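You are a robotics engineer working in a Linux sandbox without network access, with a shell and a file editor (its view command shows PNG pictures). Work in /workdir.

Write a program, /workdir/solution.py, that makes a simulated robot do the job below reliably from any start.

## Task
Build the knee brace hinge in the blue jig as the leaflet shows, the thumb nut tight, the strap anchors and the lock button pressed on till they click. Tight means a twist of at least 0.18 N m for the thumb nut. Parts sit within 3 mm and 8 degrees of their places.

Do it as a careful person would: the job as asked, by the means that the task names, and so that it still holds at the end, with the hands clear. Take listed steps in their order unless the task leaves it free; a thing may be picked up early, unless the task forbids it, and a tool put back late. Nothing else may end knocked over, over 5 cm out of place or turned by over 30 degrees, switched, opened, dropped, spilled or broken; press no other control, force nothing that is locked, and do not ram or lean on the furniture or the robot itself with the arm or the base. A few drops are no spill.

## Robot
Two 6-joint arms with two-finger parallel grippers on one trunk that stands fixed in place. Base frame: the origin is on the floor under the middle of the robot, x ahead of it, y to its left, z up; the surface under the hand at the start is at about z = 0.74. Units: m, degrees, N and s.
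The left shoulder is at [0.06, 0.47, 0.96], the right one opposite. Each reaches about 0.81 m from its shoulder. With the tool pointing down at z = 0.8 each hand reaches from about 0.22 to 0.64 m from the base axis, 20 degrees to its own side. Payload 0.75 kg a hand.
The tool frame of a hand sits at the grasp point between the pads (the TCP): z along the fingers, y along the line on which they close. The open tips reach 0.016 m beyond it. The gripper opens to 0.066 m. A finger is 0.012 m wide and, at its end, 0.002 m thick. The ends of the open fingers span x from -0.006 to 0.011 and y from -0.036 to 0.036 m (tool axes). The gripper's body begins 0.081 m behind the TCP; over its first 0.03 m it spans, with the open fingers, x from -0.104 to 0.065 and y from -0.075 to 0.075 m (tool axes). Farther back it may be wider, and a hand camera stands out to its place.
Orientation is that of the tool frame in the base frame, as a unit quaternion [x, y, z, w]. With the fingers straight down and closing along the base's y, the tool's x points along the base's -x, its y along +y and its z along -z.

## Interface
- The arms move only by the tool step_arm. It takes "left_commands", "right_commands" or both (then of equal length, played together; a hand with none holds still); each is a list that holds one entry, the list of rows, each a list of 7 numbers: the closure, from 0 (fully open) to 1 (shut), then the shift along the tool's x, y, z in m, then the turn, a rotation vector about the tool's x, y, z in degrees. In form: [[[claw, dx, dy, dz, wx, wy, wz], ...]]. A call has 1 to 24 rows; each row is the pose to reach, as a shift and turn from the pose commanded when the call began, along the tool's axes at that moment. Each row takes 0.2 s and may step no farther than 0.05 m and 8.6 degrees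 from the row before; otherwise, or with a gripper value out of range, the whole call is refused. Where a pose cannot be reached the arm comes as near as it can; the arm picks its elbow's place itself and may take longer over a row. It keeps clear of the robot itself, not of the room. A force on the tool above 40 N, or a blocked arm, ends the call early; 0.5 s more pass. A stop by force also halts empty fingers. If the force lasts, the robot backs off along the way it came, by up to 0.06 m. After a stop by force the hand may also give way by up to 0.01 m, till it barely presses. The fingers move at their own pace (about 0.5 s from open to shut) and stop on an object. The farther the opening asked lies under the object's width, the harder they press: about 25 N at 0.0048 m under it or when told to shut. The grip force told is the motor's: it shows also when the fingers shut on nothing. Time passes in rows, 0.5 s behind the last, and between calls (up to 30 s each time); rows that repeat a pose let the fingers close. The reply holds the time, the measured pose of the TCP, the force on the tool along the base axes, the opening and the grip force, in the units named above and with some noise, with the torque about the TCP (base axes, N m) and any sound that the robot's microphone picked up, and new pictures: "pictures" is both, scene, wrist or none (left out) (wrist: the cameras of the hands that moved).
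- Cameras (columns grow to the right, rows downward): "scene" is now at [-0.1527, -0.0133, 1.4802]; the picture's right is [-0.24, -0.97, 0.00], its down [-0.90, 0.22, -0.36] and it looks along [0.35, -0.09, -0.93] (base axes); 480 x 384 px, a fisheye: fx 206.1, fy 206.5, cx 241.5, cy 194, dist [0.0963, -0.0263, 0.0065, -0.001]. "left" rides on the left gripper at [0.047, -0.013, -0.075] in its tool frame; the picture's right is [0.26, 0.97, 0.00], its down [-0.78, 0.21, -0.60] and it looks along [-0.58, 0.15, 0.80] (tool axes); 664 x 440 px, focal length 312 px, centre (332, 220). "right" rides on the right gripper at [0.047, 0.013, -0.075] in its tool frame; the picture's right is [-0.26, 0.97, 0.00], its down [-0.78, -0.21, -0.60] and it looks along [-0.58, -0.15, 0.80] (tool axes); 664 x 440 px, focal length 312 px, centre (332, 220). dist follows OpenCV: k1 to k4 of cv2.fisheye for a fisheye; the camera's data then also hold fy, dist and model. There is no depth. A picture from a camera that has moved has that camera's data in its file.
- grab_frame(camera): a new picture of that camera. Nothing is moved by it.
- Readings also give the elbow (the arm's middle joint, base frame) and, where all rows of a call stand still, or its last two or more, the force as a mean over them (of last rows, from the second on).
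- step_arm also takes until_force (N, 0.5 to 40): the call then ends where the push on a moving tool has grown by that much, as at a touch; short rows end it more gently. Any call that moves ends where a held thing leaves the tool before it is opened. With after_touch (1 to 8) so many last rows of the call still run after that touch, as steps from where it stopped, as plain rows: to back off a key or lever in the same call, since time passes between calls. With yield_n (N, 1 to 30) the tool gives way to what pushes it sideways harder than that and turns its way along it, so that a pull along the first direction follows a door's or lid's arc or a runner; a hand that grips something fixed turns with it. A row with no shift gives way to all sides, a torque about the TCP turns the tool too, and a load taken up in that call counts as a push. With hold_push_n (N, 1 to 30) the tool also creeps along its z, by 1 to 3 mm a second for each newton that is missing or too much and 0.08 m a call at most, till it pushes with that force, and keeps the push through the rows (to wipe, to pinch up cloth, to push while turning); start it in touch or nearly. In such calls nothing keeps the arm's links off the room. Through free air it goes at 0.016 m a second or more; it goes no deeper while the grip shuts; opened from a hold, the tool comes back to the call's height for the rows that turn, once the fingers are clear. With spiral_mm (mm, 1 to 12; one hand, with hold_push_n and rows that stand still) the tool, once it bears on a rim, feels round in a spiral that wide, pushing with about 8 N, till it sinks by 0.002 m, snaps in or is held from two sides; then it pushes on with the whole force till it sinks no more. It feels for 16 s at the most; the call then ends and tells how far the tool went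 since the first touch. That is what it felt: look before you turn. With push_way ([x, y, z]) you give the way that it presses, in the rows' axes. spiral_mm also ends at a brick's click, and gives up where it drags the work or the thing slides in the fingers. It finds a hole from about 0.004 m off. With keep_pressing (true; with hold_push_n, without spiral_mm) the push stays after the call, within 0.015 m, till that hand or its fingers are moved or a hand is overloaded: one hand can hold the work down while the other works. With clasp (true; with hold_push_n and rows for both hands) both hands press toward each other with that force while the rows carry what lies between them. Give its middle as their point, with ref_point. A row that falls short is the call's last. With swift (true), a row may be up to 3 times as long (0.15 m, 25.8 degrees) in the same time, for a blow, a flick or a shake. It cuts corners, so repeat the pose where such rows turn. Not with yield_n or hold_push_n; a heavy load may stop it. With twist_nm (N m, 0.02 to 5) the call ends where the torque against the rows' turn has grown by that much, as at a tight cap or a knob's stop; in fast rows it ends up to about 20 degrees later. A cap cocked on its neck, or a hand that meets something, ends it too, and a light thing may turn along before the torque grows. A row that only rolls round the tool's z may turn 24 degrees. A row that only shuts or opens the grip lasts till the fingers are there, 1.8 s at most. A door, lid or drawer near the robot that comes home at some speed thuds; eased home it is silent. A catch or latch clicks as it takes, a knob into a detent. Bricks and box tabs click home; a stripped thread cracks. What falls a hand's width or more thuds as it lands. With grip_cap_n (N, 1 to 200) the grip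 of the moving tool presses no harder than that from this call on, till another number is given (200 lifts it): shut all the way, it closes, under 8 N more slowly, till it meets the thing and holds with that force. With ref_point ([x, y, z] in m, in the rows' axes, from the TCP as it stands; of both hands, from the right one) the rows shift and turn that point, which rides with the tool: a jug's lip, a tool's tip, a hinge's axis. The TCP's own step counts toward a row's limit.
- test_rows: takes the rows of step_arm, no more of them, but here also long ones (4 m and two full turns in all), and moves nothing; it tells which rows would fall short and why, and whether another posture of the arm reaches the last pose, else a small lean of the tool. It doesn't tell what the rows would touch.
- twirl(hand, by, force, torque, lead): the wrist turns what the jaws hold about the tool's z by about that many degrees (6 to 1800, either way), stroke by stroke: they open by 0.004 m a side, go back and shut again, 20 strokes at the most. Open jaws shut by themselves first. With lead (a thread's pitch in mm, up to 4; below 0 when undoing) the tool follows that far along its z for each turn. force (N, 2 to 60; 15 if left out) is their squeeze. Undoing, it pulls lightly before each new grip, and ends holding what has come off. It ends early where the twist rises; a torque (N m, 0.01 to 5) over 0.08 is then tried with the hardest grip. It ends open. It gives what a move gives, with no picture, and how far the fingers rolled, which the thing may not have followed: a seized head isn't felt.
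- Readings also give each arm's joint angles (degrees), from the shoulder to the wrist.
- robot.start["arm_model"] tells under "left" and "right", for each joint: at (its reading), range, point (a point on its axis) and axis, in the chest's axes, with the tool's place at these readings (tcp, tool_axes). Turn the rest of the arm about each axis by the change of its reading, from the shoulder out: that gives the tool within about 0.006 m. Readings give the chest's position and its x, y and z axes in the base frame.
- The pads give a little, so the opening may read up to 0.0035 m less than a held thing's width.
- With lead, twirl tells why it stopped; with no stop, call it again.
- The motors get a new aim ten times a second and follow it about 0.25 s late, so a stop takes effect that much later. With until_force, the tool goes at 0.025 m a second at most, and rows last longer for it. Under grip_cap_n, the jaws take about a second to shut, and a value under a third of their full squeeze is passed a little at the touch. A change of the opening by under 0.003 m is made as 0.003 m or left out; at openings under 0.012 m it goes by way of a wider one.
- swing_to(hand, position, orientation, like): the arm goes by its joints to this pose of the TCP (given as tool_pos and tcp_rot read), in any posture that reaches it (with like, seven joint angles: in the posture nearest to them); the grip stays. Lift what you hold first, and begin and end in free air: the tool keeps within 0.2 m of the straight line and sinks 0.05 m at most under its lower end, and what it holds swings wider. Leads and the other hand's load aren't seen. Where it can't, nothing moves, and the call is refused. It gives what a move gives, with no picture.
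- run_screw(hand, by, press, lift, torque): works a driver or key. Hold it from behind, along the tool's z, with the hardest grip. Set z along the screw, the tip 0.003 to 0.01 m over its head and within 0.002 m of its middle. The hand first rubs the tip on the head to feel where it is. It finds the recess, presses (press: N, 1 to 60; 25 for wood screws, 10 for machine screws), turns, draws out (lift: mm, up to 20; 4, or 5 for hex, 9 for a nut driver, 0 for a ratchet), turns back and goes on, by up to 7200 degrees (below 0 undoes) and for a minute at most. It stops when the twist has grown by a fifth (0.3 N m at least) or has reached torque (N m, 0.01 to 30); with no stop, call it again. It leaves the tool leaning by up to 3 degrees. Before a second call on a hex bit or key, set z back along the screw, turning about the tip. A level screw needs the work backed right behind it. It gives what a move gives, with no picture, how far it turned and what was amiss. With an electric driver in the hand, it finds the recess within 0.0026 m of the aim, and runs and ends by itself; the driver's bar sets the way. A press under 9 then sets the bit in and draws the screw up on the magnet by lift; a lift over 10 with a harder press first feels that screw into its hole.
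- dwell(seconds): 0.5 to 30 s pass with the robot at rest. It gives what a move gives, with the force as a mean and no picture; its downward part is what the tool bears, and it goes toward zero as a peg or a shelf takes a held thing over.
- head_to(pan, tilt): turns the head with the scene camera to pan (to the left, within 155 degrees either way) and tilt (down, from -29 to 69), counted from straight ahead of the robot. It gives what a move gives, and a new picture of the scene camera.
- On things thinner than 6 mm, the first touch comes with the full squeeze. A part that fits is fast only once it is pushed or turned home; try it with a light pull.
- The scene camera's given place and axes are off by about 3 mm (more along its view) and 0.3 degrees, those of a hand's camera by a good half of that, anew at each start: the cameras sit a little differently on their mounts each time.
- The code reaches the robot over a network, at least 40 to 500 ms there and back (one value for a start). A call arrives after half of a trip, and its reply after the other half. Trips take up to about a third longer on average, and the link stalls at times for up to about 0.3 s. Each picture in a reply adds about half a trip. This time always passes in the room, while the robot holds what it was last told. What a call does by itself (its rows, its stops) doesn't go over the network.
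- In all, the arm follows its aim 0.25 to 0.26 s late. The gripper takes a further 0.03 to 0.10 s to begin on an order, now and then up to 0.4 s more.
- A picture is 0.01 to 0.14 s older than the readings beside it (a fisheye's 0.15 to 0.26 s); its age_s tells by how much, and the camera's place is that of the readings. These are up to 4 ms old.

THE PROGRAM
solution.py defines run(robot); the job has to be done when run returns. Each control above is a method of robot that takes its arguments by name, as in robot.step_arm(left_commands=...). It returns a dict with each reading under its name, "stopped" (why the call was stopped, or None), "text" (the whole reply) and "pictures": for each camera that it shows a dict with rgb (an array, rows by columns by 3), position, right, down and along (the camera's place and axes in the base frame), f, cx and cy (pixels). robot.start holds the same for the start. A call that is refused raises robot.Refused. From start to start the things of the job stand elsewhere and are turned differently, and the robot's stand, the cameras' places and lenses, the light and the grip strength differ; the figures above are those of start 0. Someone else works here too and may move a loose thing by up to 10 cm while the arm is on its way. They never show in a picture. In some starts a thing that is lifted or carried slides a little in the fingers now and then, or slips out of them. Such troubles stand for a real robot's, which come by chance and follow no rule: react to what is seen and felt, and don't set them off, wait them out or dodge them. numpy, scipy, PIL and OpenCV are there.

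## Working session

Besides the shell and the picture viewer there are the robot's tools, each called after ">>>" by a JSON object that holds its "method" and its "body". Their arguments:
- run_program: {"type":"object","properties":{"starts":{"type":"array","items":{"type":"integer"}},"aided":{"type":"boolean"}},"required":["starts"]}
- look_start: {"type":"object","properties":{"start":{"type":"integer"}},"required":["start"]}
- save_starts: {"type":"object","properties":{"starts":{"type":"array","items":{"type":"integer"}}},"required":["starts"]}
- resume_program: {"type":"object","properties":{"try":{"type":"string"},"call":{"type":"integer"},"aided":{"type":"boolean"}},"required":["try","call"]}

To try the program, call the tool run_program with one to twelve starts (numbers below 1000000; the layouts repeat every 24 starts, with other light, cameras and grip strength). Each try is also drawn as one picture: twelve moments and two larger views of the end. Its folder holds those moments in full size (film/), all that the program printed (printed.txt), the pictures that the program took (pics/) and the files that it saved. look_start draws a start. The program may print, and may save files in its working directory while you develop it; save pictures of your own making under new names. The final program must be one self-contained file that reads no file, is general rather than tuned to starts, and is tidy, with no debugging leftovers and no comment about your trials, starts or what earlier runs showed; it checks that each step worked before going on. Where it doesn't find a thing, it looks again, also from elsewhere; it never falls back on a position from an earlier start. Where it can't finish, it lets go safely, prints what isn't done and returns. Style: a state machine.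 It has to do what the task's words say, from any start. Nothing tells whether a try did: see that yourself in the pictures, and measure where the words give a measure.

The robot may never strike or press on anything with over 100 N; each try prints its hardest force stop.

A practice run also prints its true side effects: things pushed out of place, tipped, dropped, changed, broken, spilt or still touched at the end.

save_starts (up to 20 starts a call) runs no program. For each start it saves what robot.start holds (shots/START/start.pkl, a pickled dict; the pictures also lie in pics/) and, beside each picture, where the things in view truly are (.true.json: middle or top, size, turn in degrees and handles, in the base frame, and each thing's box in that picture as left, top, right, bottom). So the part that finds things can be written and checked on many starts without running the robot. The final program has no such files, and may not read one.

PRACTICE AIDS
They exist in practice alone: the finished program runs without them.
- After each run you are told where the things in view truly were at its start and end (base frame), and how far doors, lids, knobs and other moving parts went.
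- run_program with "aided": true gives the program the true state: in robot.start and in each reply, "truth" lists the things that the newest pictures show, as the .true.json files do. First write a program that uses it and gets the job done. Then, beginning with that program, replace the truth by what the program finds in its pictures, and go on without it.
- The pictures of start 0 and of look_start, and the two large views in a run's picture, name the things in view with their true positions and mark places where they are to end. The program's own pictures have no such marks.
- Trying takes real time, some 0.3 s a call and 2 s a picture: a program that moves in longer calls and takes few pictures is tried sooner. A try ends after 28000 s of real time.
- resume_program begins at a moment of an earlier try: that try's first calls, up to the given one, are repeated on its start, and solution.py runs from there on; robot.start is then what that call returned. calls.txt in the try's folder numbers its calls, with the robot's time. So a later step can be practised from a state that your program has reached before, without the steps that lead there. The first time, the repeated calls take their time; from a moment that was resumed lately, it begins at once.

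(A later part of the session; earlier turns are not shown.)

```bash
cd /workdir; wc -l src/*.py; cat src/i_job.py
```

```text
  191 src/a_geometry.py
  130 src/b_models.py
  327 src/c_vision.py
   63 src/d_arm_model.py
  156 src/e_belief.py
  264 src/f_arm.py
  160 src/g_scene.py
  185 src/h_plan.py
  507 src/i_job.py
 1983 total


# ---------------------------------------------------------------- the job

SEATED = spread(0.8 * MM, 2 * DEG, 2 * DEG, 3 * MM)
ON_TRAY = level(1.5 * MM, 2 * DEG)
SOFT_GRIP = {"pad": 7}
PRESS_FORCES, TIGHT_TWIST = (29, 33, 33), 0.27
# Where a part may be set down to be taken anew: in the tray's frame, and on either side of the table.
TRAY_SPOTS = [pose([0, y * MM, 7.3 * MM]) for y in (20, 60)]
TABLE_SPOTS = [pose([x, y * side, TABLE_Z]) for x in (0.55, 0.64) for y in (0.32, 0.41, 0.5) for side in (1, -1)]
# Where to try a part that doesn't go in: mm along and across the hand's direction.
SEARCH = ((0, 0), (-0.5, 0), (-1.8, 0), (1.3, 0), (-0.3, 1.4), (-0.3, -1.4), (-3, 0), (0, 0))
# Where the left hand looks for things (x, y, tilt of the hand, turn of the hand); the right one mirrors it.
VIEWS = ((0.44, 0.39, 0, 0), (0.6, 0.4, 5, 25), (0.4, 0.33, 0, 20), (0.69, 0.36, 15, 0), (0.58, 0.29, 5, -20),
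         (0.77, 0.34, 22, -15), (0.45, 0.5, 0, 0), (0.72, 0.48, 18, 10), (0.68, 0.22, 20, 15), (0.46, 0.12, 0, 0))


def in_fingers(part, shift, angle):
    """Covariance for a held part that may slide by shift (mm along the tool's axes) and turn about the fingertips."""
    about = lever(part.local[:3, 3] - GRIP_POINT)
    return about @ np.diag(np.square([*np.multiply(shift, MM), angle, angle, angle])) @ about.T


def viewpoint(hand, x, y, tilt, swivel=0, distance=0.3):
    """The pose from which the hand's camera sees a point of the table clear of the fingers."""
    rotation = leaning(heading_to(hand, (x, y)) + swivel * DEG, tilt * DEG)
    seen = camera_mount(hand)[:3, 3] + distance * np.array([-0.38, 0.08 * SIDE[hand], 0.92])
    return pose([x, y, TABLE_Z] - rotation @ seen, rotation)


def side_view(hand, x, y, tilt, swivel):
    return viewpoint(hand, x, y * SIDE[hand], tilt, swivel * SIDE[hand])


def views_of(point, distance):
    """Ways to look at a point from above, the nearer hand's first, as (hand, pose)."""
    reach = {hand: norm(point[:2] - shoulder(hand)[:2]) for hand in HANDS}
    return [(hand, viewpoint(hand, *point[:2], np.clip((reach[hand] + 0.3 - distance - 0.46) * 90, 0, 32), swivel, distance))
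            for swivel in (0, 25 * SIDE[min(HANDS, key=reach.get)]) for hand in sorted(HANDS, key=reach.get) if reach[hand] < 0.82]


def resting_pose(hand):
    return pose([0.34, 0.43 * SIDE[hand], 0.94], leaning(-0.15 * SIDE[hand], 0))


class Job:
    """A state machine: each state is a method that returns the next one."""

    def __init__(self, robot):
        self.robot = robot
        self.scene = Scene(robot)
        self.arms = self.scene.arms
        self.placed = []
        self.part = self.plan = self.stroke = None
        self.origin = self.stopover = self.last_seen = None
        self.aside = np.zeros(3)
        self.tries = self.strokes = self.stops = self.upsets = 0
        self.twists = [0.08]
        self.struck = None

    @property
    def step(self):
        return STEPS[len(self.placed)]

    def run(self, state):
        while state:
            LOG("state", job=self, state=state)
            try:
                state = state()
            except Interrupted as interruption:
                self.struck, self.upsets = interruption.args[0], self.upsets + 1
                state = self.recover if self.upsets < 20 else self.report
            except self.robot.Refused:
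                state = self.report if state == self.give_up else self.give_up

    # ------------------------------------------------------------ moving about

    def go(self, arm, goal):
        """Travel to goal over everything, with the other arm out of the way."""
        other = self.arms[HANDS[1 - HANDS.index(arm.hand)]]
        way = np.linspace(arm.tool.world()[:2, 3], goal[:2, 3], 10)
        if np.linalg.norm(way - other.tool.world()[:2, 3], axis=1).min() < 0.38:
            self.rest(other)
        self.cross(arm, goal)

    def rest(self, arm):
        if norm(gap(arm.tool.world(), resting_pose(arm.hand))[:3]) > 0.05:
            self.cross(arm, resting_pose(arm.hand))

    def load(self, arm):
        """Points on the hand and on what it holds, in the tool's frame."""
        held = [thing for thing in self.scene.things if thing.parent is arm.tool]
        return np.vstack([hand_skin(arm.opening)[::3]] + [apply(thing.local, solid.corners) for thing in held for solid in thing.kind.solids])

    def cross(self, arm, goal):
        relief, load = Relief(self.scene.standing()), self.load(arm)
        arm.travel(goal, lambda tool: relief.rise(apply(tool, load), 15) + 0.014)

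    def lift(self, arm, least):
        """Go straight up until the hand and its load are clear of all that stands near."""
        arm.rise(max(least, Relief(self.scene.standing()).rise(apply(arm.tool.world(), self.load(arm)), 8) + 0.008))

    def come_down(self, arm, goal, point, tolerance, look=lambda: True):
        """Bring a point of the hand down to its place at the pose goal(), unless a last look on the way fails."""
        for attempt in range(5):
            ways = arm.hover(goal())
            LOG("hover", arm=arm, goal=goal(), point=point())
            if attempt in (0, 2) and not look():
                return False
            lack, within = ways @ arm.lacking(goal(), point()), tolerance * (1 + 0.2 * attempt)
            near = -within < lack.min() and lack.max() < 2.3 * SLANT * GLIDE + within
            if (near or attempt == 4) and arm.glide(goal(), point(), ways) < within:
                break
        return True

    def scan(self, hand, view, floor=0.0):
        arm = self.arms[hand]
        arm.open_on_the_way(FULL_OPENING)
        self.go(arm, view)
        self.scene.take_stock(arm, self.scene.photograph(arm), self.missing(), floor)

    # ------------------------------------------------------------ parts and their seats

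    def loose(self, name):
        return [thing for thing in self.scene.things if thing.name == name and not thing.lost and thing not in self.placed]

    def missing(self):
        names = [step.name for step in STEPS[len(self.placed):]]
        return [name for name in sorted(set(names)) for _ in range(names.count(name) - len(self.loose(name)))]

    def base(self):
        return self.scene.jig if self.step.on is None else self.placed[self.step.on]

    def guides(self):
        """The placed parts whose pins or holes the part of this step has to meet, and the top one on the post."""
        steps = [] if self.step.on is None else [self.step.on, *BAR_CUFFS.get(self.step.name, ())]
        on_post = [part for part, step in zip(self.placed, STEPS) if step.on == HUB == self.step.on]
        return [self.placed[k] for k in steps] + on_post[-1:]

    def stir(self):
        """Whatever is touched may shift within its play."""
        for part in self.placed[HUB:HUB + 1] + self.guides():
            part.loosen(level(0.4 * MM, 0.15 * DEG) * (1 if part.parent is self.scene.jig else 0.25))

    def seat(self):
        """Where the part of this step belongs, given how the parts under it lie."""
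        step, jig = self.step, self.scene.jig.world()
        base = inverse(jig) @ self.base().world()
        x, y, _ = apply(base, [step.x * MM, step.y * MM, (step.z + step.gate) * MM - base[2, 3]])
        studs = np.array([apply(inverse(jig), self.placed[k].world()[:3, 3])[:2] - [x, y] for k in BAR_CUFFS.get(step.name, ())])
        if len(studs):
            yaw = -np.mean(studs[:, 0] / studs[:, 1])
        elif step.name in ("button", "anchor"):
            yaw = yaw_of(inverse(jig) @ self.placed[THIGH_BAR if y > 0 else CALF_BAR].world())
        else:
            yaw = -y / 0.038 if step.name == "plate" else 0.0
        return jig @ pose([x, y, step.z * MM], rot_z(yaw))

    def target(self):
        """Where the part is going, turned the way in which it is to go in."""
        if self.stopover is not None:
            return self.stopover
        seat, period = self.seat(), self.part.kind.period * DEG
        turned = yaw_of(self.plan.seat) - yaw_of(seat)
        return seat @ yawed(round(turned / period) * period if period > 90 * DEG else turned)

    def plan_for(self, part, spots):
        """How to take a part to its seat: by way of one of the spots, if there are any."""
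        task = (self.arms.values(), Relief(self.scene.standing(part)), part.kind, part.world(), self.seat(), self.step)
        return plan_relay(*task, spots) if spots else plan_move(*task)

    def over(self, height, back=0.0):
        """The hand's pose that holds the part so high over where it is going."""
        return backed(shifted(self.target(), self.aside) @ inverse(self.part.local), height, back)

    def look_at_held(self, *others):
        part, arm = self.part, self.plan.arm
        if part.name in SOFT_GRIP:
            part.kind = squeezed(KINDS[part.name], arm.opening)
        return self.scene.look(arm, *others, part)

    def held_point(self):
        return self.part.local[:3, 3]

    def height(self):
        """How far the part is above its seat."""
        return (self.part.world() - self.seat())[2, 3]

    def grip_height(self):
        """How far the fingertips are above where they will be with the part in its seat."""
        return -self.plan.arm.lacking(self.over(0), GRIP_POINT)[2]

    def lower(self, height):
        """Sink the held part to this height over its seat. Tells whether it has gone in so far."""
        part, arm = self.part, self.plan.arm
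        arm.sink(self.over(height), self.held_point())
        part.loosen(0.1 * part.play)
        self.stir()
        self.look_at_held()
        LOG(f"entered {height / MM:.0f} at {self.height() / MM:.1f} tilt {tilt_of(part.world()) / DEG:.1f}", arm=arm, goal=self.over(height), point=self.held_point())
        caught = self.step.on is None and tilt_of(part.world()) > 4 * DEG
        return self.height() < height + 2.8 * MM and norm(gap(part.world(), self.seat())[:2]) < 4 * MM and not caught

    def sits(self):
        off, period = gap(self.part.world(), self.seat()), self.part.kind.period * DEG
        turned = abs(wrap(yaw_of(self.part.world()) - yaw_of(self.seat()), period)) if period > 90 * DEG else 0.0
        LOG(f"sits {self.part.name} {(off[:3] / MM).round(1)} tilt {tilt_of(self.part.world()) / DEG:.1f} turned {turned / DEG:.1f}")
        return norm(off[:2]) < 3 * MM and off[2] < 1.8 * MM and tilt_of(self.part.world()) < 3 * DEG and turned < 8 * DEG

    def lose(self):
        self.part.lost, self.last_seen = True, self.part.world()[:3, 3]

    # ------------------------------------------------------------ states: finding things

    def start(self):
        for hand, arm in self.arms.items():
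            self.scene.calibrate(arm, arm.shot(self.robot.start["pictures"][hand]))
            arm.swing(resting_pose(hand))
        for pan, tilt in ((0, 50), (10, 40), (-10, 60)):
            picture = self.robot.head_to(pan=pan, tilt=tilt)["pictures"]["scene"]
            jig, tray = (find_board(picture, KINDS[name].solids[0], tint) for name, tint in (("jig", 1), ("tray", -1)))
            if jig is not None and tray is not None:
                break
        else:
            return self.give_up
        rough = spread(6 * MM, 0.01 * DEG, 1.2 * DEG, 0.05 * MM)
        self.scene.jig, self.scene.tray = self.scene.add("jig", None, jig, rough, None), self.scene.add("tray", None, tray, rough, None)
        for name, *at in TRAY_PLACES:
            self.scene.add(name, self.scene.tray, pose(np.array(at) * MM), level(0.7 * MM, 0.3 * DEG), ON_TRAY)
        return self.survey

    def survey(self):
        """Each hand first finds its own errors by the jig and the tray, and then the loose parts on its side."""
        for hand in HANDS[::-1]:
            arm = self.arms[hand]
            for view in ((0.5, 0.14, 0, 0), (0.52, 0.18, 10, -20), (0.5, 0.1, 0, 20)):
                self.go(arm, side_view(hand, *view))
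                if self.scene.photograph(arm).anchored:
                    break
            else:
                return self.give_up
            self.scan(hand, side_view(hand, *VIEWS[0]))
        for view, hand in itertools.product(VIEWS[1:5], HANDS[::-1]):
            if self.missing():
                self.scan(hand, side_view(hand, *view))
        LOG(f"missing {self.missing()}")
        return self.choose

    def search(self):
        """Look for the part of this step: first about where it was last seen, then all over the table."""
        before = len(self.loose(self.step.name))
        near = [] if self.last_seen is None else views_of(self.last_seen, 0.28)
        for k, (hand, view) in enumerate(near + [(hand, side_view(hand, *view)) for view in VIEWS for hand in HANDS]):
            self.scan(hand, view, 13 * MM if k < len(near) else 0.0)
            if len(self.loose(self.step.name)) > before:
                self.last_seen = None
                return self.choose
        return self.give_up

    def choose(self):
        """Settle which part to take for this step, with which hand and by which grip."""
        if len(self.placed) == len(STEPS):
            return self.withdraw
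        self.tries += 1
        if self.tries > 7:
            return self.give_up
        for spots in ([], [self.scene.tray.world() @ spot for spot in TRAY_SPOTS], TABLE_SPOTS):
            options = [(plan, part) for part in self.loose(self.step.name) if (plan := self.plan_for(part, spots))]
            if options:
                break
        else:
            return self.search
        self.plan, self.part = min(options, key=lambda option: option[0].cost)
        self.stopover, self.aside = self.plan.seat if spots else None, np.zeros(3)
        self.part.local = inverse(self.part.outer()) @ self.plan.start
        LOG(f"plan {self.step.name} {self.plan.arm.hand} cost {self.plan.cost:.1f} tilt {180 - tilt_of(self.plan.hold) / DEG:.0f} drop {self.plan.drop / MM:.1f} relay {bool(spots)} width {self.plan.width / MM:.0f} skew {self.plan.skew / DEG:.0f}")
        return self.pick

    # ------------------------------------------------------------ states: moving a part

    def pick(self):
        part, plan, arm = self.part, self.plan, self.plan.arm

        def grasp(up=0.0, back=0.0):
            return backed(part.world() @ yawed(plan.skew) @ plan.hold, up, back)

        def in_place():
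            part.lost = not self.scene.look(arm, part)[0]
            moved = gap(part.world(), plan.start)
            return not part.lost and norm(moved[:3]) < 0.01 and norm(moved[3:]) < 10 * DEG

        arm.open_on_the_way(plan.opening)
        self.go(arm, grasp(0.055, 0.035))
        if not (in_place() and self.come_down(arm, grasp, lambda: GRIP_POINT, 1.2 * MM, in_place)):
            self.last_seen = part.world()[:3, 3]
            return self.search if part.lost else self.choose
        LOG("grasp", arm=arm, goal=grasp())
        arm.grip(0, grip_cap_n=SOFT_GRIP.get(part.name, 200))
        LOG(f"  opening {arm.opening / MM:.1f} of {plan.width / MM:.0f}")
        arm.held_width = plan.width * (0.7 if part.name in SOFT_GRIP else 1)
        if not arm.holds() or arm.opening > plan.width + 2 * MM + abs(plan.skew) * 0.015:
            arm.grip(plan.opening)
            self.lift(arm, 0.03)
            part.loosen(part.play)
            return self.choose
        self.origin = part.world()
        part.local = part.local @ yawed(plan.skew)
        part.hand_over(arm.tool)
        part.play = in_fingers(part, (2.5, 1.5, 2.5), 5 * DEG)
        part.loosen(in_fingers(part, (0.4, 1.5, 0.4), 0.7 * DEG) + part.play * abs(plan.skew) * 3)
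        across = lever(GRIP_POINT - inverse(plan.hold)[:3, 3])[1] / (0.3 * MM)
        self.scene.belief.absorb(arm.tool, part, Fit(inverse(plan.hold), np.outer(across, across), np.zeros(6), 1, 1))
        self.lift(arm, 0.03)
        return self.place if self.stopover is None else self.set_down

    def set_down(self):
        """Leave the part at the stopover, to be taken anew."""
        part, plan, arm = self.part, self.plan, self.plan.arm
        self.aside = np.zeros(3)
        self.go(arm, self.over(0.03))
        self.look_at_held()
        self.come_down(arm, lambda: self.over(3 * MM), self.held_point, 1.5 * MM)
        arm.sink(self.over(0), self.held_point())
        arm.grip(plan.width + 2 * LET_GO)
        part.put(None, self.stopover, level(2 * MM, 3 * DEG), LOOSE)
        self.lift(arm, 0.03)
        return self.choose

    def place(self):
        """Bring the part over its seat and lower it in. Where it is held up, try a little to the side."""
        plan, arm, step = self.plan, self.plan.arm, self.step
        gate = step.gate * MM
        stages = [gate - 6 * MM, plan.drop] if gate - plan.drop > 15 * MM else [plan.drop]

        def look():
            return self.look_at_held(*self.guides())

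        for aside in SEARCH:
            self.go(arm, self.over(gate + 0.025, 0.03))
            look()
            if not within_reach(arm, self.over(plan.drop)):
                break
            self.aside = rot_z(heading_of(arm.tool.world())) @ [*aside, 0] * MM
            self.come_down(arm, lambda: self.over(gate + 1.5 * MM), self.held_point, step.within * MM, look)
            if all(self.lower(height) for height in stages):
                return self.release
            arm.rise(gate + 12 * MM - min(self.height(), self.grip_height()), 0.006)
            self.part.loosen(0.1 * self.part.play)
        self.stopover = self.origin
        return self.set_down

    def release(self):
        part, plan, arm, base = self.part, self.plan, self.plan.arm, self.base()
        arm.grip(plan.width + 2 * LET_GO)
        play = 0.7 * MM if base is self.scene.jig else 0.35 * MM
        part.put(base, inverse(base.world()) @ self.target(), spread(play, 0.3 * DEG, 1.2 * DEG, 0.3 * MM), SEATED)
        self.stir()
        self.lift(arm, 0.02)
        arm.open_on_the_way(FULL_OPENING)
        return self.check

    def check(self):
        """See that the part sits in its seat; if it doesn't, it is taken anew."""
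        part, arm = self.part, self.plan.arm
        views = [(arm.hand, backed(arm.tool.world(), 0.015, 0.04))] + views_of(part.world()[:3, 3], 0.22)
        seen = False
        for hand, view in views:
            self.arms[hand].open_on_the_way(FULL_OPENING)
            self.go(self.arms[hand], view)
            if self.scene.look(self.arms[hand], part, *self.guides())[0]:
                if self.sits():
                    return self.reach_nut if part.name == "nut" else self.press if self.step.home else self.next_step
                seen = True
        if seen:
            return self.choose
        self.lose()
        return self.search

    def next_step(self):
        self.placed.append(self.part)
        self.tries = 0
        return self.choose

    # ------------------------------------------------------------ states: screwing and pressing home

    def stroke_start(self):
        return shifted(self.stroke.hold, self.part.world()[:3, 3])

    def reach_nut(self):
        nut = self.part
        self.stroke = plan_stroke(self.arms.values(), Relief(self.scene.standing(nut)), raised(self.seat(), -self.step.home * MM))
        arm = self.stroke.arm
        LOG(f"stroke {arm.hand} {self.stroke.angle / DEG:.0f}")
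        arm.open_on_the_way(NUT_OPENING)
        self.go(arm, backed(self.stroke_start(), 0.04, 0.02))
        self.scene.look(arm, nut)
        self.come_down(arm, self.stroke_start, lambda: GRIP_POINT, 2 * MM)
        return self.screw

    def wind(self, start, centre, pieces):
        """Grip the nut and turn it through a stroke, piece by piece. Tells whether the twist rose to tight on the way."""
        arm, angle = self.stroke.arm, self.stroke.angle / pieces
        arm.open_on_the_way(0)
        for k in range(1, pieces + 1):
            end = raised(swivelled(start, centre, -k * angle), -1.5 * MM * k / pieces)
            arm.swivel(end, centre, -angle, free=False, fingers_first=k == 1, grip_cap_n=200)
            LOG(f"turned {k}/{pieces} twist {arm.twist(centre):.2f}", arm=arm, goal=end)
            if arm.twist(centre) > np.median(self.twists) + TIGHT_TWIST:
                arm.slide(arm.tool.world(), free=False)
                return True
            self.twists.append(arm.twist(centre))
        return False

    def screw(self):
        """One stroke. The nut is tight when it is down and two strokes in a row end on the twist."""
        nut, arm = self.part, self.stroke.arm
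        centre, start, heading = nut.world()[:3, 3], self.stroke_start(), heading_of(arm.tool.world())
        left = self.height() + self.step.home * MM
        tight = self.wind(start, centre, int(self.stroke.angle / ((13 if left < 1.1 * MM or self.stops else 45) * DEG)) + 1)
        turned, gripped = wrap(heading - heading_of(arm.tool.world())), arm.opening > 0.03
        self.strokes, self.stops = self.strokes + 1, self.stops + 1 if tight and gripped and left < 2.2 * MM else 0
        arm.open_on_the_way(NUT_OPENING)
        arm.swivel(start, centre, turned, fingers_first=True)
        nut.local = nut.local @ yawed(-turned)
        nut.loosen(spread(0.1 * MM, 0.1 * DEG, 8 * DEG, 0.4 * MM))
        self.placed[HUB].loosen(level(0.4 * MM, 0))
        seen = self.scene.look(arm, nut)[0]
        LOG(f"stroke {self.strokes} turned {turned / DEG:.0f} tight {tight} height {self.height() / MM:.1f}", arm=arm, goal=self.stroke_start())
        worn_out = self.strokes * self.stroke.angle > 24 * np.pi
        if self.stops < 2 and (seen or gripped) and not worn_out:
            return self.screw
        self.lift(arm, 0.03)
        for part in self.placed:
            part.loosen(level(0.4 * MM, 0.5 * DEG))
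        return self.next_step if self.stops >= 2 else self.give_up if worn_out else self.check

    def press(self):
        """Set the fingertips on the part and press until it clicks."""
        part = self.part
        press = plan_press(self.arms.values(), Relief(self.scene.standing(part)), part.world())
        arm = press.arm

        def touch():
            return raised(part.world() @ press.hold, 1 * MM)

        for force in PRESS_FORCES:
            arm.open_on_the_way(FULL_OPENING)
            self.go(arm, backed(touch(), 0.03, 0.015))
            self.scene.look(arm, part)
            arm.open_on_the_way(PRESS_OPENING)
            self.come_down(arm, touch, lambda: TIP_CORNER, 1.5 * MM)
            arm.sink(raised(touch(), -1.5 * MM), TIP_CORNER)
            arm.creep(35 * MM, force, arm.giving_way())
            LOG(f"pressed {arm.hand} {180 - tilt_of(press.hold) / DEG:.0f}", arm=arm, goal=touch(), point=TIP_CORNER)
            clicked = arm.heard("click", "snap")
            arm.rise(0.025)
            part.loosen(spread(0.3 * MM, 0.3 * DEG, 1 * DEG, 1.5 * MM))
            self.scene.look(arm, part)
            LOG(f"clicked {clicked} height {self.height() / MM:.1f}")
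            if clicked or self.height() < (0.6 - self.step.home) * MM:
                return self.next_step
        return self.give_up

    # ------------------------------------------------------------ states: trouble, and the end

    def recover(self):
        """After a stop or a slip: get the hand clear, and go on with what it still holds."""
        part, arm = self.part, self.struck
        carried = part is not None and part.parent is arm.tool
        arm.send([arm.command] * 2) if carried and arm.holds() else arm.grip(min(FULL_OPENING, max(arm.opening + 2 * LET_GO, 0.02)))
        if carried and arm.held_width and not arm.flipped():
            part.loosen(part.play)
            self.lift(arm, 0.02)
            return self.place if self.stopover is None else self.set_down
        if carried:
            self.lose()
            part.put(None, self.origin, level(2 * MM, 3 * DEG), LOOSE)
            part.lost = True
        self.lift(arm, 0.03)
        if arm.flipped():
            arm.rise(0.1)
            arm.swing(resting_pose(arm.hand))
        if part is None:
            return self.survey
        return self.search if carried else self.check if part.parent is self.base() else self.choose

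    def give_up(self):
        """Let go safely: what is held goes back to where it was taken from."""
        if self.part is not None and isinstance(self.part.parent, Tool):
            self.stopover = self.origin
            self.set_down()
        return self.withdraw

    def withdraw(self):
        for arm in self.arms.values():
            self.rest(arm)
        return self.report

    def report(self):
        left = [step.name for step in STEPS[len(self.placed):]]
        print("Not done: " + ", ".join(left) if left else "The hinge is built.")


def run(robot):
    job = Job(robot)
    job.run(job.start)
```

```bash
cd /workdir; cat src/f_arm.py; cat /tmp/t4.py
```

```text
# ---------------------------------------------------------------- moving soft arms

# The last stretch down to a goal: its height, and how much it slants.
GLIDE, SLANT = 9.6 * MM, 0.17


class Interrupted(Exception):
    """A move was stopped, or what the hand held has left the fingers."""


class Slack:
    """Learns how far from its command each joint comes to rest: sag under weight, and friction against its way."""

    # Per joint, in degrees: sag, sag per N m more than the usual load, friction, friction per N m more.
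    USUAL = np.array([[0, 0, 0.22, 0], [1.4, 0.15, 0.78, 0.07], [0.5, 0.15, 0.46, 0.05],
                      [0, 1.1, 0.14, 0], [0.07, 0.4, 0.1, 0], [0, 0, 0.27, 0]]) * DEG
    DOUBT = np.array([[0.03, 0, 0.06, 0], [0.15, 0.04, 0.1, 0.02], [0.2, 0.2, 0.1, 0.08],
                      [0.08, 0.6, 0.05, 0], [0.1, 0.5, 0.06, 0.1], [0.08, 0, 0.08, 0]]) * DEG
    LOAD = np.array([0, 8.5, 3.8, 0, 0, 0])

    def __init__(self, hand):
        self.hand = hand
        self.values = self.USUAL.ravel()
        self.cov = np.diag(np.r_[self.DOUBT.ravel() ** 2, np.diag(spread(0.5 * MM, 0.1 * DEG))])

    def terms(self, q, way):
        load = weight_torques(self.hand, q) - self.LOAD
        return (np.eye(6)[:, :, None] * np.c_[np.ones(6), load, -way, -way * load]).reshape(6, 24)

    def command(self, q, way):
        """The pose to command so that the joints, each going its way (1, -1, or 0 for staying), rest at q."""
        return forward(self.hand, q - self.terms(q, way) @ self.values)[0]

    def doubt_command(self, cov):
        self.cov[24:, 24:] += cov

    def learn(self, command, q, way, moved):
        """Learn from where the joints have come to rest. Gives the pose that they show to be commanded."""
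        slopes = forward(self.hand, q)[1]
        rows = np.c_[slopes @ self.terms(q, way), np.eye(6)]
        unexplained = np.where(moved, 0.04 * DEG, 1.0 * DEG)
        noise = spread(0.7 * MM, 0.12 * DEG) + slopes * unexplained ** 2 @ slopes.T
        miss = gap(self.command(q, way), command)
        self.doubt_command(spread(0.06 * MM, 0.01 * DEG))
        if miss @ np.linalg.solve(rows @ self.cov @ rows.T + noise, miss) > 40:
            LOG(f"    heal {self.hand} {(miss / ([MM] * 3 + [DEG] * 3)).round(1)}")
            self.doubt_command(np.outer(miss, miss) + spread(1 * MM, 0.1 * DEG))
        gain = self.cov @ rows.T @ np.linalg.inv(rows @ self.cov @ rows.T + noise)
        self.cov = self.cov - gain @ rows @ self.cov
        self.values = self.values + gain[:24] @ miss
        return nudge(command, gain[24:] @ miss)


class Arm:
    WORTH_MOVING = np.array([0.02, 0.04, 0.08, 0.12, 0.1, 0.25]) * DEG
    SOFTNESS = np.array([0.3, 0.15, 0.15, 1.1, 0.4, 1.1])

    def __init__(self, robot, belief, hand):
        self.robot, self.hand = robot, hand
        self.tool = Tool(belief, hand, self.joints_in(robot.start))
        self.camera = Frame(belief, self.tool, camera_mount(hand), spread(1.2 * MM, 0.15 * DEG))
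        self.slack = Slack(hand)
        self.command = None
        self.closure = 0.0
        self.held_width = 0.0
        self.opening = robot.start[hand + "_opening"]
        self.reply = robot.start
        self.whites = []

    def joints_in(self, reply):
        tool = pose(reply[self.hand + "_tool_pos"], Rotation.from_quat(reply[self.hand + "_tcp_rot"]).as_matrix())
        return joints_for(self.hand, tool)

    def read(self, reply):
        self.reply = reply
        self.opening = max(0.0, reply[self.hand + "_opening"])
        self.tool.follow(self.joints_in(reply))

    def shot(self, picture=None):
        picture = picture or self.robot.grab_frame(camera=self.hand)["pictures"][self.hand]
        self.whites.append(table_white(picture["rgb"]))
        usual = np.median(self.whites, 0)
        return Shot(picture, usual * np.clip(self.whites[-1].mean() / usual.mean(), 0.9, 1.1))

    def fingers(self):
        return [(FINGERS[side], pose([0, side * self.opening / 2, 0])) for side in (1, -1)]

    def swing(self, tool):
        """Go by the joints through free air, which also makes the commanded pose and the wrist's posture known."""
        q = self.tool.joints(tool)
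        self.command = self.slack.command(q, np.sign(q - self.tool.q))
        self.read(self.robot.swing_to(hand=self.hand, position=self.command[:3, 3].tolist(),
                                      orientation=Rotation.from_matrix(self.command[:3, :3]).as_quat().tolist(),
                                      like=np.insert((q - JOINT_ZERO) / DEG, 2, 0).round(1).tolist()))

    def flipped(self):
        return self.reply[self.hand + "_joint angles"][5] < 5

    def holds(self):
        return self.opening > self.held_width - 5.5 * MM

    def heard(self, *sounds):
        return any(sound in self.reply["text"].lower() for sound in sounds)

    def send(self, commands, **options):
        """Command these poses row by row."""
        rows, before = [], self.command
        for command in commands:
            step = gap(command, before)
            count = int(max(norm(step[:3]) / 0.045, norm(step[3:]) / (8.4 * DEG))) + 1
            rows += [nudge(before, step * (k + 1) / count) for k in range(count)]
            before = command
        for first in range(0, len(rows), 24):
            steps = [both_halves(self.command[:3, :3].T) @ gap(command, self.command) for command in rows[first:first + 24]]
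            table = [[self.closure, *step[:3].round(4).tolist(), *(step[3:] / DEG).round(2).tolist()] for step in steps]
            reply = self.robot.step_arm(**{self.hand + "_commands": [table]}, **options)
            self.command = self.command @ pose(table[-1][1:4], turn(np.multiply(table[-1][4:], DEG)))
            self.read(reply)
            if reply["stopped"]:
                self.command = forward(self.hand, self.tool.q)[0]
                self.slack.doubt_command(spread(5 * MM, 0.7 * DEG))
            if reply["stopped"] or not self.holds():
                raise Interrupted(self)

    def follow(self, path, free=True, fingers_first=False, **options):
        """Pass through these joint angles, a row each, taking up each joint's friction before it is to move."""
        start = self.tool.q
        way, turned, commands = np.zeros(6), start.copy(), [self.command] * fingers_first
        path = [start, *path, path[-1]]
        for k, q in enumerate(path):
            ahead = path[min(k + 2, len(path) - 1)] - turned
            way = np.where(np.abs(ahead) > self.WORTH_MOVING, np.sign(ahead), way)
            turned = np.where(way * (q - turned) > 0, q, turned)
            commands.append(self.slack.command(turned, way))
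        self.send(commands, **options)
        if free:
            moved = (way != 0) & (np.abs(path[-1] - path[max(0, len(path) - 6)]) > 2 * self.WORTH_MOVING)
            self.command = self.slack.learn(self.command, self.tool.q, way, moved)

    def line(self, *legs):
        """Joint angles along straight ways, each given as (goal, length of a row), easing in and out."""
        start, path = self.tool.world(), []
        for goal, pace in legs:
            step = gap(goal, start)
            path += [self.tool.joints(nudge(start, step * share)) for share in eased(max(norm(step[:3]), 0.2 * norm(step[3:])) / pace)]
            start = goal
        return path

    def slide(self, goal, pace=0.012, free=True):
        self.follow(self.line((goal, pace)), free)

    def swivel(self, goal, centre, angle, **options):
        """Swivel the hand by angle about the upright through centre so as to end at goal."""
        start = gap(self.tool.world(), swivelled(goal, centre, -angle))
        shares = np.linspace(0, 1, int(abs(angle) / (7.6 * DEG)) + 2)[1:]
        self.follow([self.tool.joints(nudge(swivelled(goal, centre, (share - 1) * angle), start * (1 - share))) for share in shares], **options)

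    def twist(self, centre):
        """The torque on the hand about the upright through centre."""
        arm = self.tool.world()[:3, 3] - centre
        return self.reply[self.hand + "_ft_torque"][2] + np.cross(arm, self.reply[self.hand + "_force"])[2]

    def inlet(self, goal):
        """Two level ways along which the hand can close in on goal while it sinks, with no joint having to turn back."""
        q = self.tool.joints(goal)
        slopes = forward(self.hand, q)[1]
        rates, levers = np.linalg.pinv(slopes, 0.003)[:, :3], np.linalg.norm(slopes[:3], axis=0)

        def turning_back(ways):
            moves = (DOWN + SLANT * np.array([[1, 1], [0, 0], [2, 0], [0, 2], [2, 2]]) @ ways) @ rates.T * GLIDE
            return (np.clip(-np.sign(moves[0]) * moves, 0, 2 * Slack.USUAL[:, 2]) @ levers).sum()

        return min((rot_z(-SIDE[self.hand] * q[0]).T[:2] * np.array(signs)[:, None] for signs in SIGNS), key=turning_back)

    def hover(self, goal):
        """Come to rest on the slanting way down to goal, with every joint's friction taken up. Gives the inlet."""
        ways = self.inlet(goal)
        back = -(DOWN + SLANT * ways.sum(0)) * GLIDE
        self.follow(self.line((shifted(goal, 2.2 * back), 0.013), (shifted(goal, back), 0.005)))
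        return ways

    def lacking(self, goal, point):
        return apply(goal, point) - apply(self.tool.world(), point)

    def glide(self, goal, point, ways):
        """From a hover, creep until a point of the hand is at its place at goal. Tells how far beside it that ends."""
        for _ in range(5):
            lack = self.lacking(goal, point)
            if lack[2] > -0.9 * MM:
                break
            down = min(-lack[2], 5 * MM)
            level = np.clip(ways @ lack * (0.95 * down / -lack[2]) ** 0.7 * 0.85, 0, 2.5 * SLANT * down) @ ways
            self.creep(down, way=level + DOWN * creep_length(creep_rows(down)))
            LOG("glide", arm=self, goal=goal, point=point)
        return norm(self.lacking(goal, point)[:2])

    def sink(self, goal, point):
        """Lower a point of the hand gently to its height at goal, or until it is held up."""
        stalls = 0
        while -self.lacking(goal, point)[2] > 1 * MM and stalls < 2:
            before = -self.lacking(goal, point)[2]
            self.creep(before)
            LOG(f"sink {before / MM:.1f}", arm=self, goal=goal, point=point)
            stalls += -self.lacking(goal, point)[2] > 0.7 * before

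    def travel(self, goal, rise):
        """Go by the joints. rise tells for a pose on the way how much higher the hand has to pass."""
        start, end = self.tool.q, self.tool.joints(goal)
        rows = max(norm(goal[:3, 3] - self.tool.world()[:3, 3]) / 0.026, np.abs(end - start).max() / (5 * DEG))
        path = np.array([start + share * (end - start) for share in [0, *eased(rows)]])
        models = [self.tool.model(q) for q in path]
        rises = np.array([max(0.0, rise(tool)) for tool, _ in models])
        order = np.arange(len(path))
        rises = (rises - 0.012 * np.abs(order - order[:, None])).max(1)
        lifts = np.outer(rises / [slopes[2, 1] for _, slopes in models], [0, 1, 0, 0, 0, 0])
        up, down = (np.linspace(0, 1, int(rises[k] / 0.012 + 0.7), endpoint=False)[:, None] * lifts[k] for k in (0, -1))
        self.follow([*(start + up), *(path + lifts), *(end + down[::-1]), end])

    def rise(self, height, pace=0.012):
        goal = raised(self.tool.world(), height)
        for _ in range(3):
            self.slide(goal, pace)
            if self.lacking(goal, np.zeros(3))[2] < 6 * MM:
                break

    def creep(self, distance, force=3, way=DOWN):
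        """Push along a way for about that far. Unlike a move to a pose, this adds no scatter."""
        rows, before = creep_rows(distance), forward(self.hand, self.tool.q)[0]
        way = gap(forward(self.hand, self.tool.joints(shifted(self.tool.world(), way / norm(way) * 5 * MM)))[0], before)[:3]
        way /= norm(way)
        self.send([self.command] * rows, hold_push_n=force, push_way=(way @ self.command[:3, :3]).round(3).tolist())
        gone, free = gap(forward(self.hand, self.tool.q)[0], before)[:3] @ way, creep_length(rows) * max(1, force / 15)
        self.command = shifted(self.command, way * min(free, gone + (1.3 * force - 1) * MM))
        doubt = np.r_[way, 0, 0, 0] * (0.3 * MM + 0.6 * np.clip(free - gone, 0, force * MM))
        self.slack.doubt_command(np.outer(doubt, doubt))

    def giving_way(self):
        """The way in which to push so that the soft joints press straight down."""
        slopes = forward(self.hand, self.tool.q)[1][:3]
        return slopes * self.SOFTNESS @ slopes.T @ DOWN

    def open_on_the_way(self, opening):
        self.closure = float(np.clip(1 - opening / FULL_OPENING, 0, 1))
        self.held_width = 0.0

    def grip(self, opening, **options):
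        self.open_on_the_way(opening)
        self.send([self.command] * 2, **options)


def creep_rows(distance):
    return int(np.clip(distance / (3.2 * MM) + 0.85, 1, 24))


def creep_length(rows):
    """How far a push of so many rows goes through free air."""
    return max(1.6, 3.2 * rows - 1.8) * MM


def eased(rows):
    shares = np.linspace(0, 1, int(rows) + 2)[1:]
    return shares ** 2 * (3 - 2 * shares)
import sys,re
exec(open('/workdir/dev/rp.py').read().split("if __name__")[0])
np.set_printoptions(precision=1)
def inlet2(self, goal, depth, flat=True):
    q = self.tool.joints(goal)
    slopes = forward(self.hand, q)[1]
    rates, levers = np.linalg.pinv(slopes, 0.003)[:, :3], np.linalg.norm(slopes[:2 if flat else 3], axis=0)
    def turning_back(ways):
        moves = (DOWN + SLANT * np.array([[1, 1], [0, 0], [2, 0], [0, 2], [2, 2]]) @ ways) @ rates.T * GLIDE
        back = np.clip(-np.sign(moves[0]) * moves, 0, 2 * Slack.USUAL[:, 2]) @ levers
        after = np.clip(-np.sign(moves[0]) * (rates @ DOWN) * depth, 0, 2 * Slack.USUAL[:, 2]) @ levers
        return back.sum() + 3*after
    opts=[(turning_back(rot_z(-SIDE[self.hand] * q[0]).T[:2] * np.array(signs)[:, None])/MM, signs) for signs in SIGNS]
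    return sorted(opts)
import collections
D=collections.defaultdict(list)
for s in range(10):
    r=f'026_start{s}'
    for f in [f for f in snaps(r) if f.endswith('_release.pkl')]:
        job,_,n=load_snapshot(f,None); arm=job.plan.arm; g=job.over(job.step.gate*MM); q=arm.tool.joints(g)
        old=arm.inlet(g); so=tuple(np.sign(np.diag(old@rot_z(-SIDE[arm.hand]*q[0])[:, :2])).astype(int))
        new=inlet2(arm,g,job.step.gate*MM-job.plan.drop)
        drift=rot_z(SIDE[arm.hand]*q[0])@-arm.lacking(job.over(job.plan.drop),job.held_point())/MM
        D[len(job.placed),job.step.name].append(f"{s} {arm.hand[0]} q{(q/DEG).round(0)} old{so[0]:+d}{so[1]:+d} new{new[0][1][0]:+d}{new[0][1][1]:+d} {new[0][0]:.1f}/{new[1][0]:.1f} drift{drift[:2]}")
for k in sorted(D):
    print(k); print('   '+'\n   '.join(D[k][:5]))
```

```bash
cd /workdir; cat src/h_plan.py
```

```text
# ---------------------------------------------------------------- choosing grips

GRIP_POINT = np.array([3.9, 0, 11]) * MM
FINGER_SKIN = {side: np.vstack([solid.skin(spacing * MM) for solid, spacing in zip(FINGERS[side], (2, 6, 10))]) for side in (1, -1)}
BODY_SKIN = np.vstack([solid.skin(15 * MM) for solid in PALM + LENS])
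LET_GO, NUT_OPENING, PRESS_OPENING = 3 * MM, 48 * MM, 13 * MM


def hand_skin(opening):
    return np.vstack([BODY_SKIN] + [FINGER_SKIN[side] + [0, side * opening / 2, 0] for side in (1, -1)])


class Relief:
    """The heights of all that stands on the table, a cell for each mm."""

    CORNER, SIZE, UNIT = np.array([0.2, -0.75]), np.array([800, 1500]), 0.5 * MM

    def __init__(self, things):
        self.maps = {0: np.zeros(self.SIZE[::-1], np.uint8)}
        pieces = [apply(thing.world(), solid.corners) for thing in things for solid in thing.kind.solids]
        for corners in sorted(pieces, key=lambda corners: corners[:, 2].max()):
            height = int(np.clip((corners[:, 2].max() - TABLE_Z) / self.UNIT + 0.5, 0, 255))
            fill_hull(self.maps[0], (corners[:, :2] - self.CORNER) / MM, height)

    def heights(self, points, margin):
        """The top of all that is within margin mm of each point, seen from above."""
        if margin not in self.maps:
            self.maps[margin] = grown(self.maps[0], margin)
        x, y = np.clip(np.rint((points[:, :2] - self.CORNER) / MM), 0, self.SIZE - 1).astype(int).T
        return TABLE_Z + self.maps[margin][y, x] * self.UNIT

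    def rise(self, points, margin):
        return (self.heights(points, margin) - points[:, 2]).max()


def within_reach(arm, tool):
    q = arm.tool.joints(tool) / DEG
    return (q > JOINT_LOW - 3).all() and (q < JOINT_HIGH + 1).all()


def posture_cost(arm, tool, depth=0.0):
    """How awkward it is for an arm to come to this pose, the last depth of the way straight down; infinite if it can't.

    An elbow that has to bend on that last way sticks at first, which takes the hand out of line.
    """
    postures = []
    for up, back in ((0, 0), (depth / 2, 0), (depth, 0), (depth + 0.025, 0), (depth + 0.05, 0.035)):
        postures.append((joints_for(arm.hand, backed(tool, up, back)) - arm.tool.errors[:6]) / DEG)
        if (postures[-1] < JOINT_LOW).any() or (postures[-1] > JOINT_HIGH).any():
            return np.inf
    _, lift, elbow, roll, bend, spin = np.transpose(postures)
    near_limits = np.square(np.maximum(0, [(lift - 75) / 3.5, (42 - elbow) / 9, (28 - bend) / 6])).sum(0)
    return np.mean(near_limits + (roll / 90) ** 2 + (spin / 90) ** 2) + 4 * (elbow[:3].max() - elbow[2])


def alike(place, kind):
    """The poses in which a thing of this kind looks as it does at place."""
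    return [place @ yawed(angle * DEG) for angle in range(0, 360, kind.period or 8)]


def best_pick(arm, relief, places, hold, width):
    """Of the poses that stand for the part, the one to take it by: (cost, pose, opening)."""
    best = (np.inf, None, None)
    for place in places:
        cost = posture_cost(arm, place @ hold)
        for room in (6, 3.5) if cost < best[0] else ():
            opening = min(FULL_OPENING, width + 2 * room * MM)
            points = apply(place @ hold, hand_skin(opening))
            if relief.rise(points, 1) < 0:
                near = sum(np.clip(relief.rise(points, margin) / MM + 1, 0, 4) for margin in (3, 5)) / 2
                best = min(best, (cost + near + (6 - room) / 2, place, opening), key=lambda option: option[0])
    return best


def best_seat(arm, relief, seats, hold, width, step):
    """Of the poses that stand for the seat, the one to set the part in: (cost, pose, height at which to let go)."""
    best = (np.inf, None, None)
    for seat in seats:
        cost = posture_cost(arm, seat @ hold, step.gate * MM)
        if cost < best[0]:
            points = apply(seat @ hold, np.vstack([hand_skin(width), hand_skin(min(FULL_OPENING, width + 2 * LET_GO))]))
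            drop = max(0.0, relief.rise(points, 2) + 1 * MM)
            if drop <= step.fall * MM:
                best = min(best, (cost + drop / 0.003 + (drop / 0.008) ** 2, seat, drop), key=lambda option: option[0])
    return best


# hold: the tool's pose in the part's frame. start, seat: the part's pose at both ends.
# skew: by how much the closing fingers turn the part.
Plan = namedtuple("Plan", "cost arm hold width start skew opening seat drop")


def plan_move(arms, relief, kind, start, seat, step, skews=(0,)):
    """The best way for one of these arms to take a part from start to the seat of a step; or None."""
    best = None
    starts, seats = alike(start, kind), alike(seat, kind)
    for arm, (way, x, y, z, width), tilt, skew in itertools.product(arms, kind.grips, range(7, 56, 4), skews):
        hold = pose(np.array([x, y, z]) * MM, leaning(way * DEG, tilt * DEG)) @ pose(-GRIP_POINT)
        cost = max(tilt, 15) / 12 + norm(np.subtract((x, y, z, width), kind.grips[0][1:])) / 18 + abs(skew) / 3
        seat_cost, seat, drop = best_seat(arm, relief, seats, hold, width * MM, step)
        if cost + seat_cost < (best.cost if best else np.inf):
            pick_cost, start, opening = best_pick(arm, relief, starts, yawed(skew * DEG) @ hold, (width + abs(skew) / 2) * MM)
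            if cost + seat_cost + pick_cost < (best.cost if best else np.inf):
                best = Plan(cost + seat_cost + pick_cost, arm, hold, width * MM, start, skew * DEG, opening, seat, drop)
    return best


def plan_relay(arms, relief, kind, start, seat, step, spots):
    """The first half of the best way by one of these spots, where the part is set down and taken anew; or None."""
    best = (np.inf, None)
    outline = np.vstack([solid.skin(5 * MM) for solid in kind.solids])
    for spot, angle in itertools.product(spots, range(0, kind.period or 1, 15)):
        spot = spot @ yawed(angle * DEG)
        second = relief.rise(apply(spot, outline), 6) < 1 * MM and plan_move(arms, relief, kind, spot, seat, step)
        first = second and second.cost < best[0] and plan_move(arms, relief, kind, start, spot, step._replace(gate=0, fall=3), (0, -10, 10, -20, 20))
        if first and first.cost + second.cost < best[0]:
            best = (first.cost + second.cost, first)
    return best[1]


def sweep(arm, relief, tool, centre, sense, opening):
    """How far a hand can swivel about the upright through centre, to the left (sense 1) or to the right (-1)."""
    skin = hand_skin(opening)
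    for steps in range(14):
        turned = swivelled(tool, centre, sense * steps * 4 * DEG)
        if posture_cost(arm, turned) > 3.5 or relief.rise(apply(turned, skin), 1) > 0:
            break
    return (steps - 1) * 4 * DEG


# hold: the tool's pose at the beginning of a stroke, from the nut's middle along the base's axes.
Stroke = namedtuple("Stroke", "arm hold angle")


def plan_stroke(arms, relief, nut):
    """The longest stroke by which one of these arms can turn the nut at this pose."""
    strokes = []
    for arm, tilt in itertools.product(arms, range(30, 56, 5)):
        centre = nut[:3, 3]
        tool = pose(centre + [0, 0, 20 * MM], leaning(heading_to(arm.hand, centre), tilt * DEG)) @ pose(-GRIP_POINT)
        left, right = (sweep(arm, relief, tool, centre, sense, NUT_OPENING) for sense in (1, -1))
        strokes.append(Stroke(arm, shifted(swivelled(tool, centre, left), -centre), left + right))
    return max(strokes, key=lambda stroke: stroke.angle)


# The lowest corners of the fingertips when the hand leans.
TIP_CORNER = np.array([8.8, 0, 16]) * MM
Press = namedtuple("Press", "cost arm hold")


def plan_press(arms, relief, place):
    """How to set the fingertips on a part at this pose, on both sides of its hole; or None."""
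    presses = []
    for arm, way, tilt in itertools.product(arms, range(0, 360, 15), range(15, 56, 4)):
        hold = pose([0, 0, 15 * MM], leaning(way * DEG, tilt * DEG)) @ pose(-TIP_CORNER)
        cost = posture_cost(arm, place @ hold) + tilt / 12
        if cost < np.inf and relief.rise(apply(raised(place, -2 * MM) @ hold, hand_skin(PRESS_OPENING)), 4) < 0:
            presses.append(Press(cost, arm, hold))
    return min(presses, key=lambda press: press.cost, default=None)


# ---------------------------------------------------------------- the leaflet

# A part's seat (mm): x and y in the frame of the part of step `on` (None: the jig), and z over the table.
# gate: how high above its seat it first meets a pin or a hole. within: how well it has to be in line there.
# fall: from how far above its seat it may be left to slide down. home: how much lower it is then screwed or pressed.
Step = namedtuple("Step", "name on x y z gate within fall home", defaults=[0])
HUB, THIGH_BAR, CALF_BAR, PLATE = 5, 7, 9, 11
STEPS = [Step("cuff", None, 0, y, top, 9, 0.9, 4) for y, top in NESTS] + [
    Step("pad", None, 0, 0, 12.2, 16.3, 0.9, 11),
    Step("hub", None, 0, 0, 22.2, 33.4, 0.8, 3),
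    Step("washer", HUB, 0, 0, 28, 40, 0.55, 16),
    Step("thigh bar", HUB, 0, 0, 31, 37, 0.55, 8),
    Step("washer", HUB, 0, 0, 35, 33, 0.55, 16),
    Step("calf bar", HUB, 0, 0, 38, 30, 0.55, 8),
    Step("washer", HUB, 0, 0, 42, 26, 0.55, 16),
    Step("plate", HUB, 0, 0, 45, 23, 0.55, 6),
    Step("green pin", PLATE, *PIN_HOLES["green pin"], 28.1, 25, 0.5, 12),
    Step("red pin", PLATE, *PIN_HOLES["red pin"], 28.1, 25, 0.5, 12),
    Step("nut", HUB, 0, 0, 60.3, 7.7, 0.5, 2, 7.3),
    Step("button", THIGH_BAR, 0, 55, 33, 7, 0.7, 2, 2),
] + [Step("anchor", k, 0, 0, top + 14, 8, 0.7, 2, 2) for k, (_, top) in enumerate(NESTS)]
BAR_CUFFS = {"thigh bar": (0, 1), "calf bar": (2, 3)}
```

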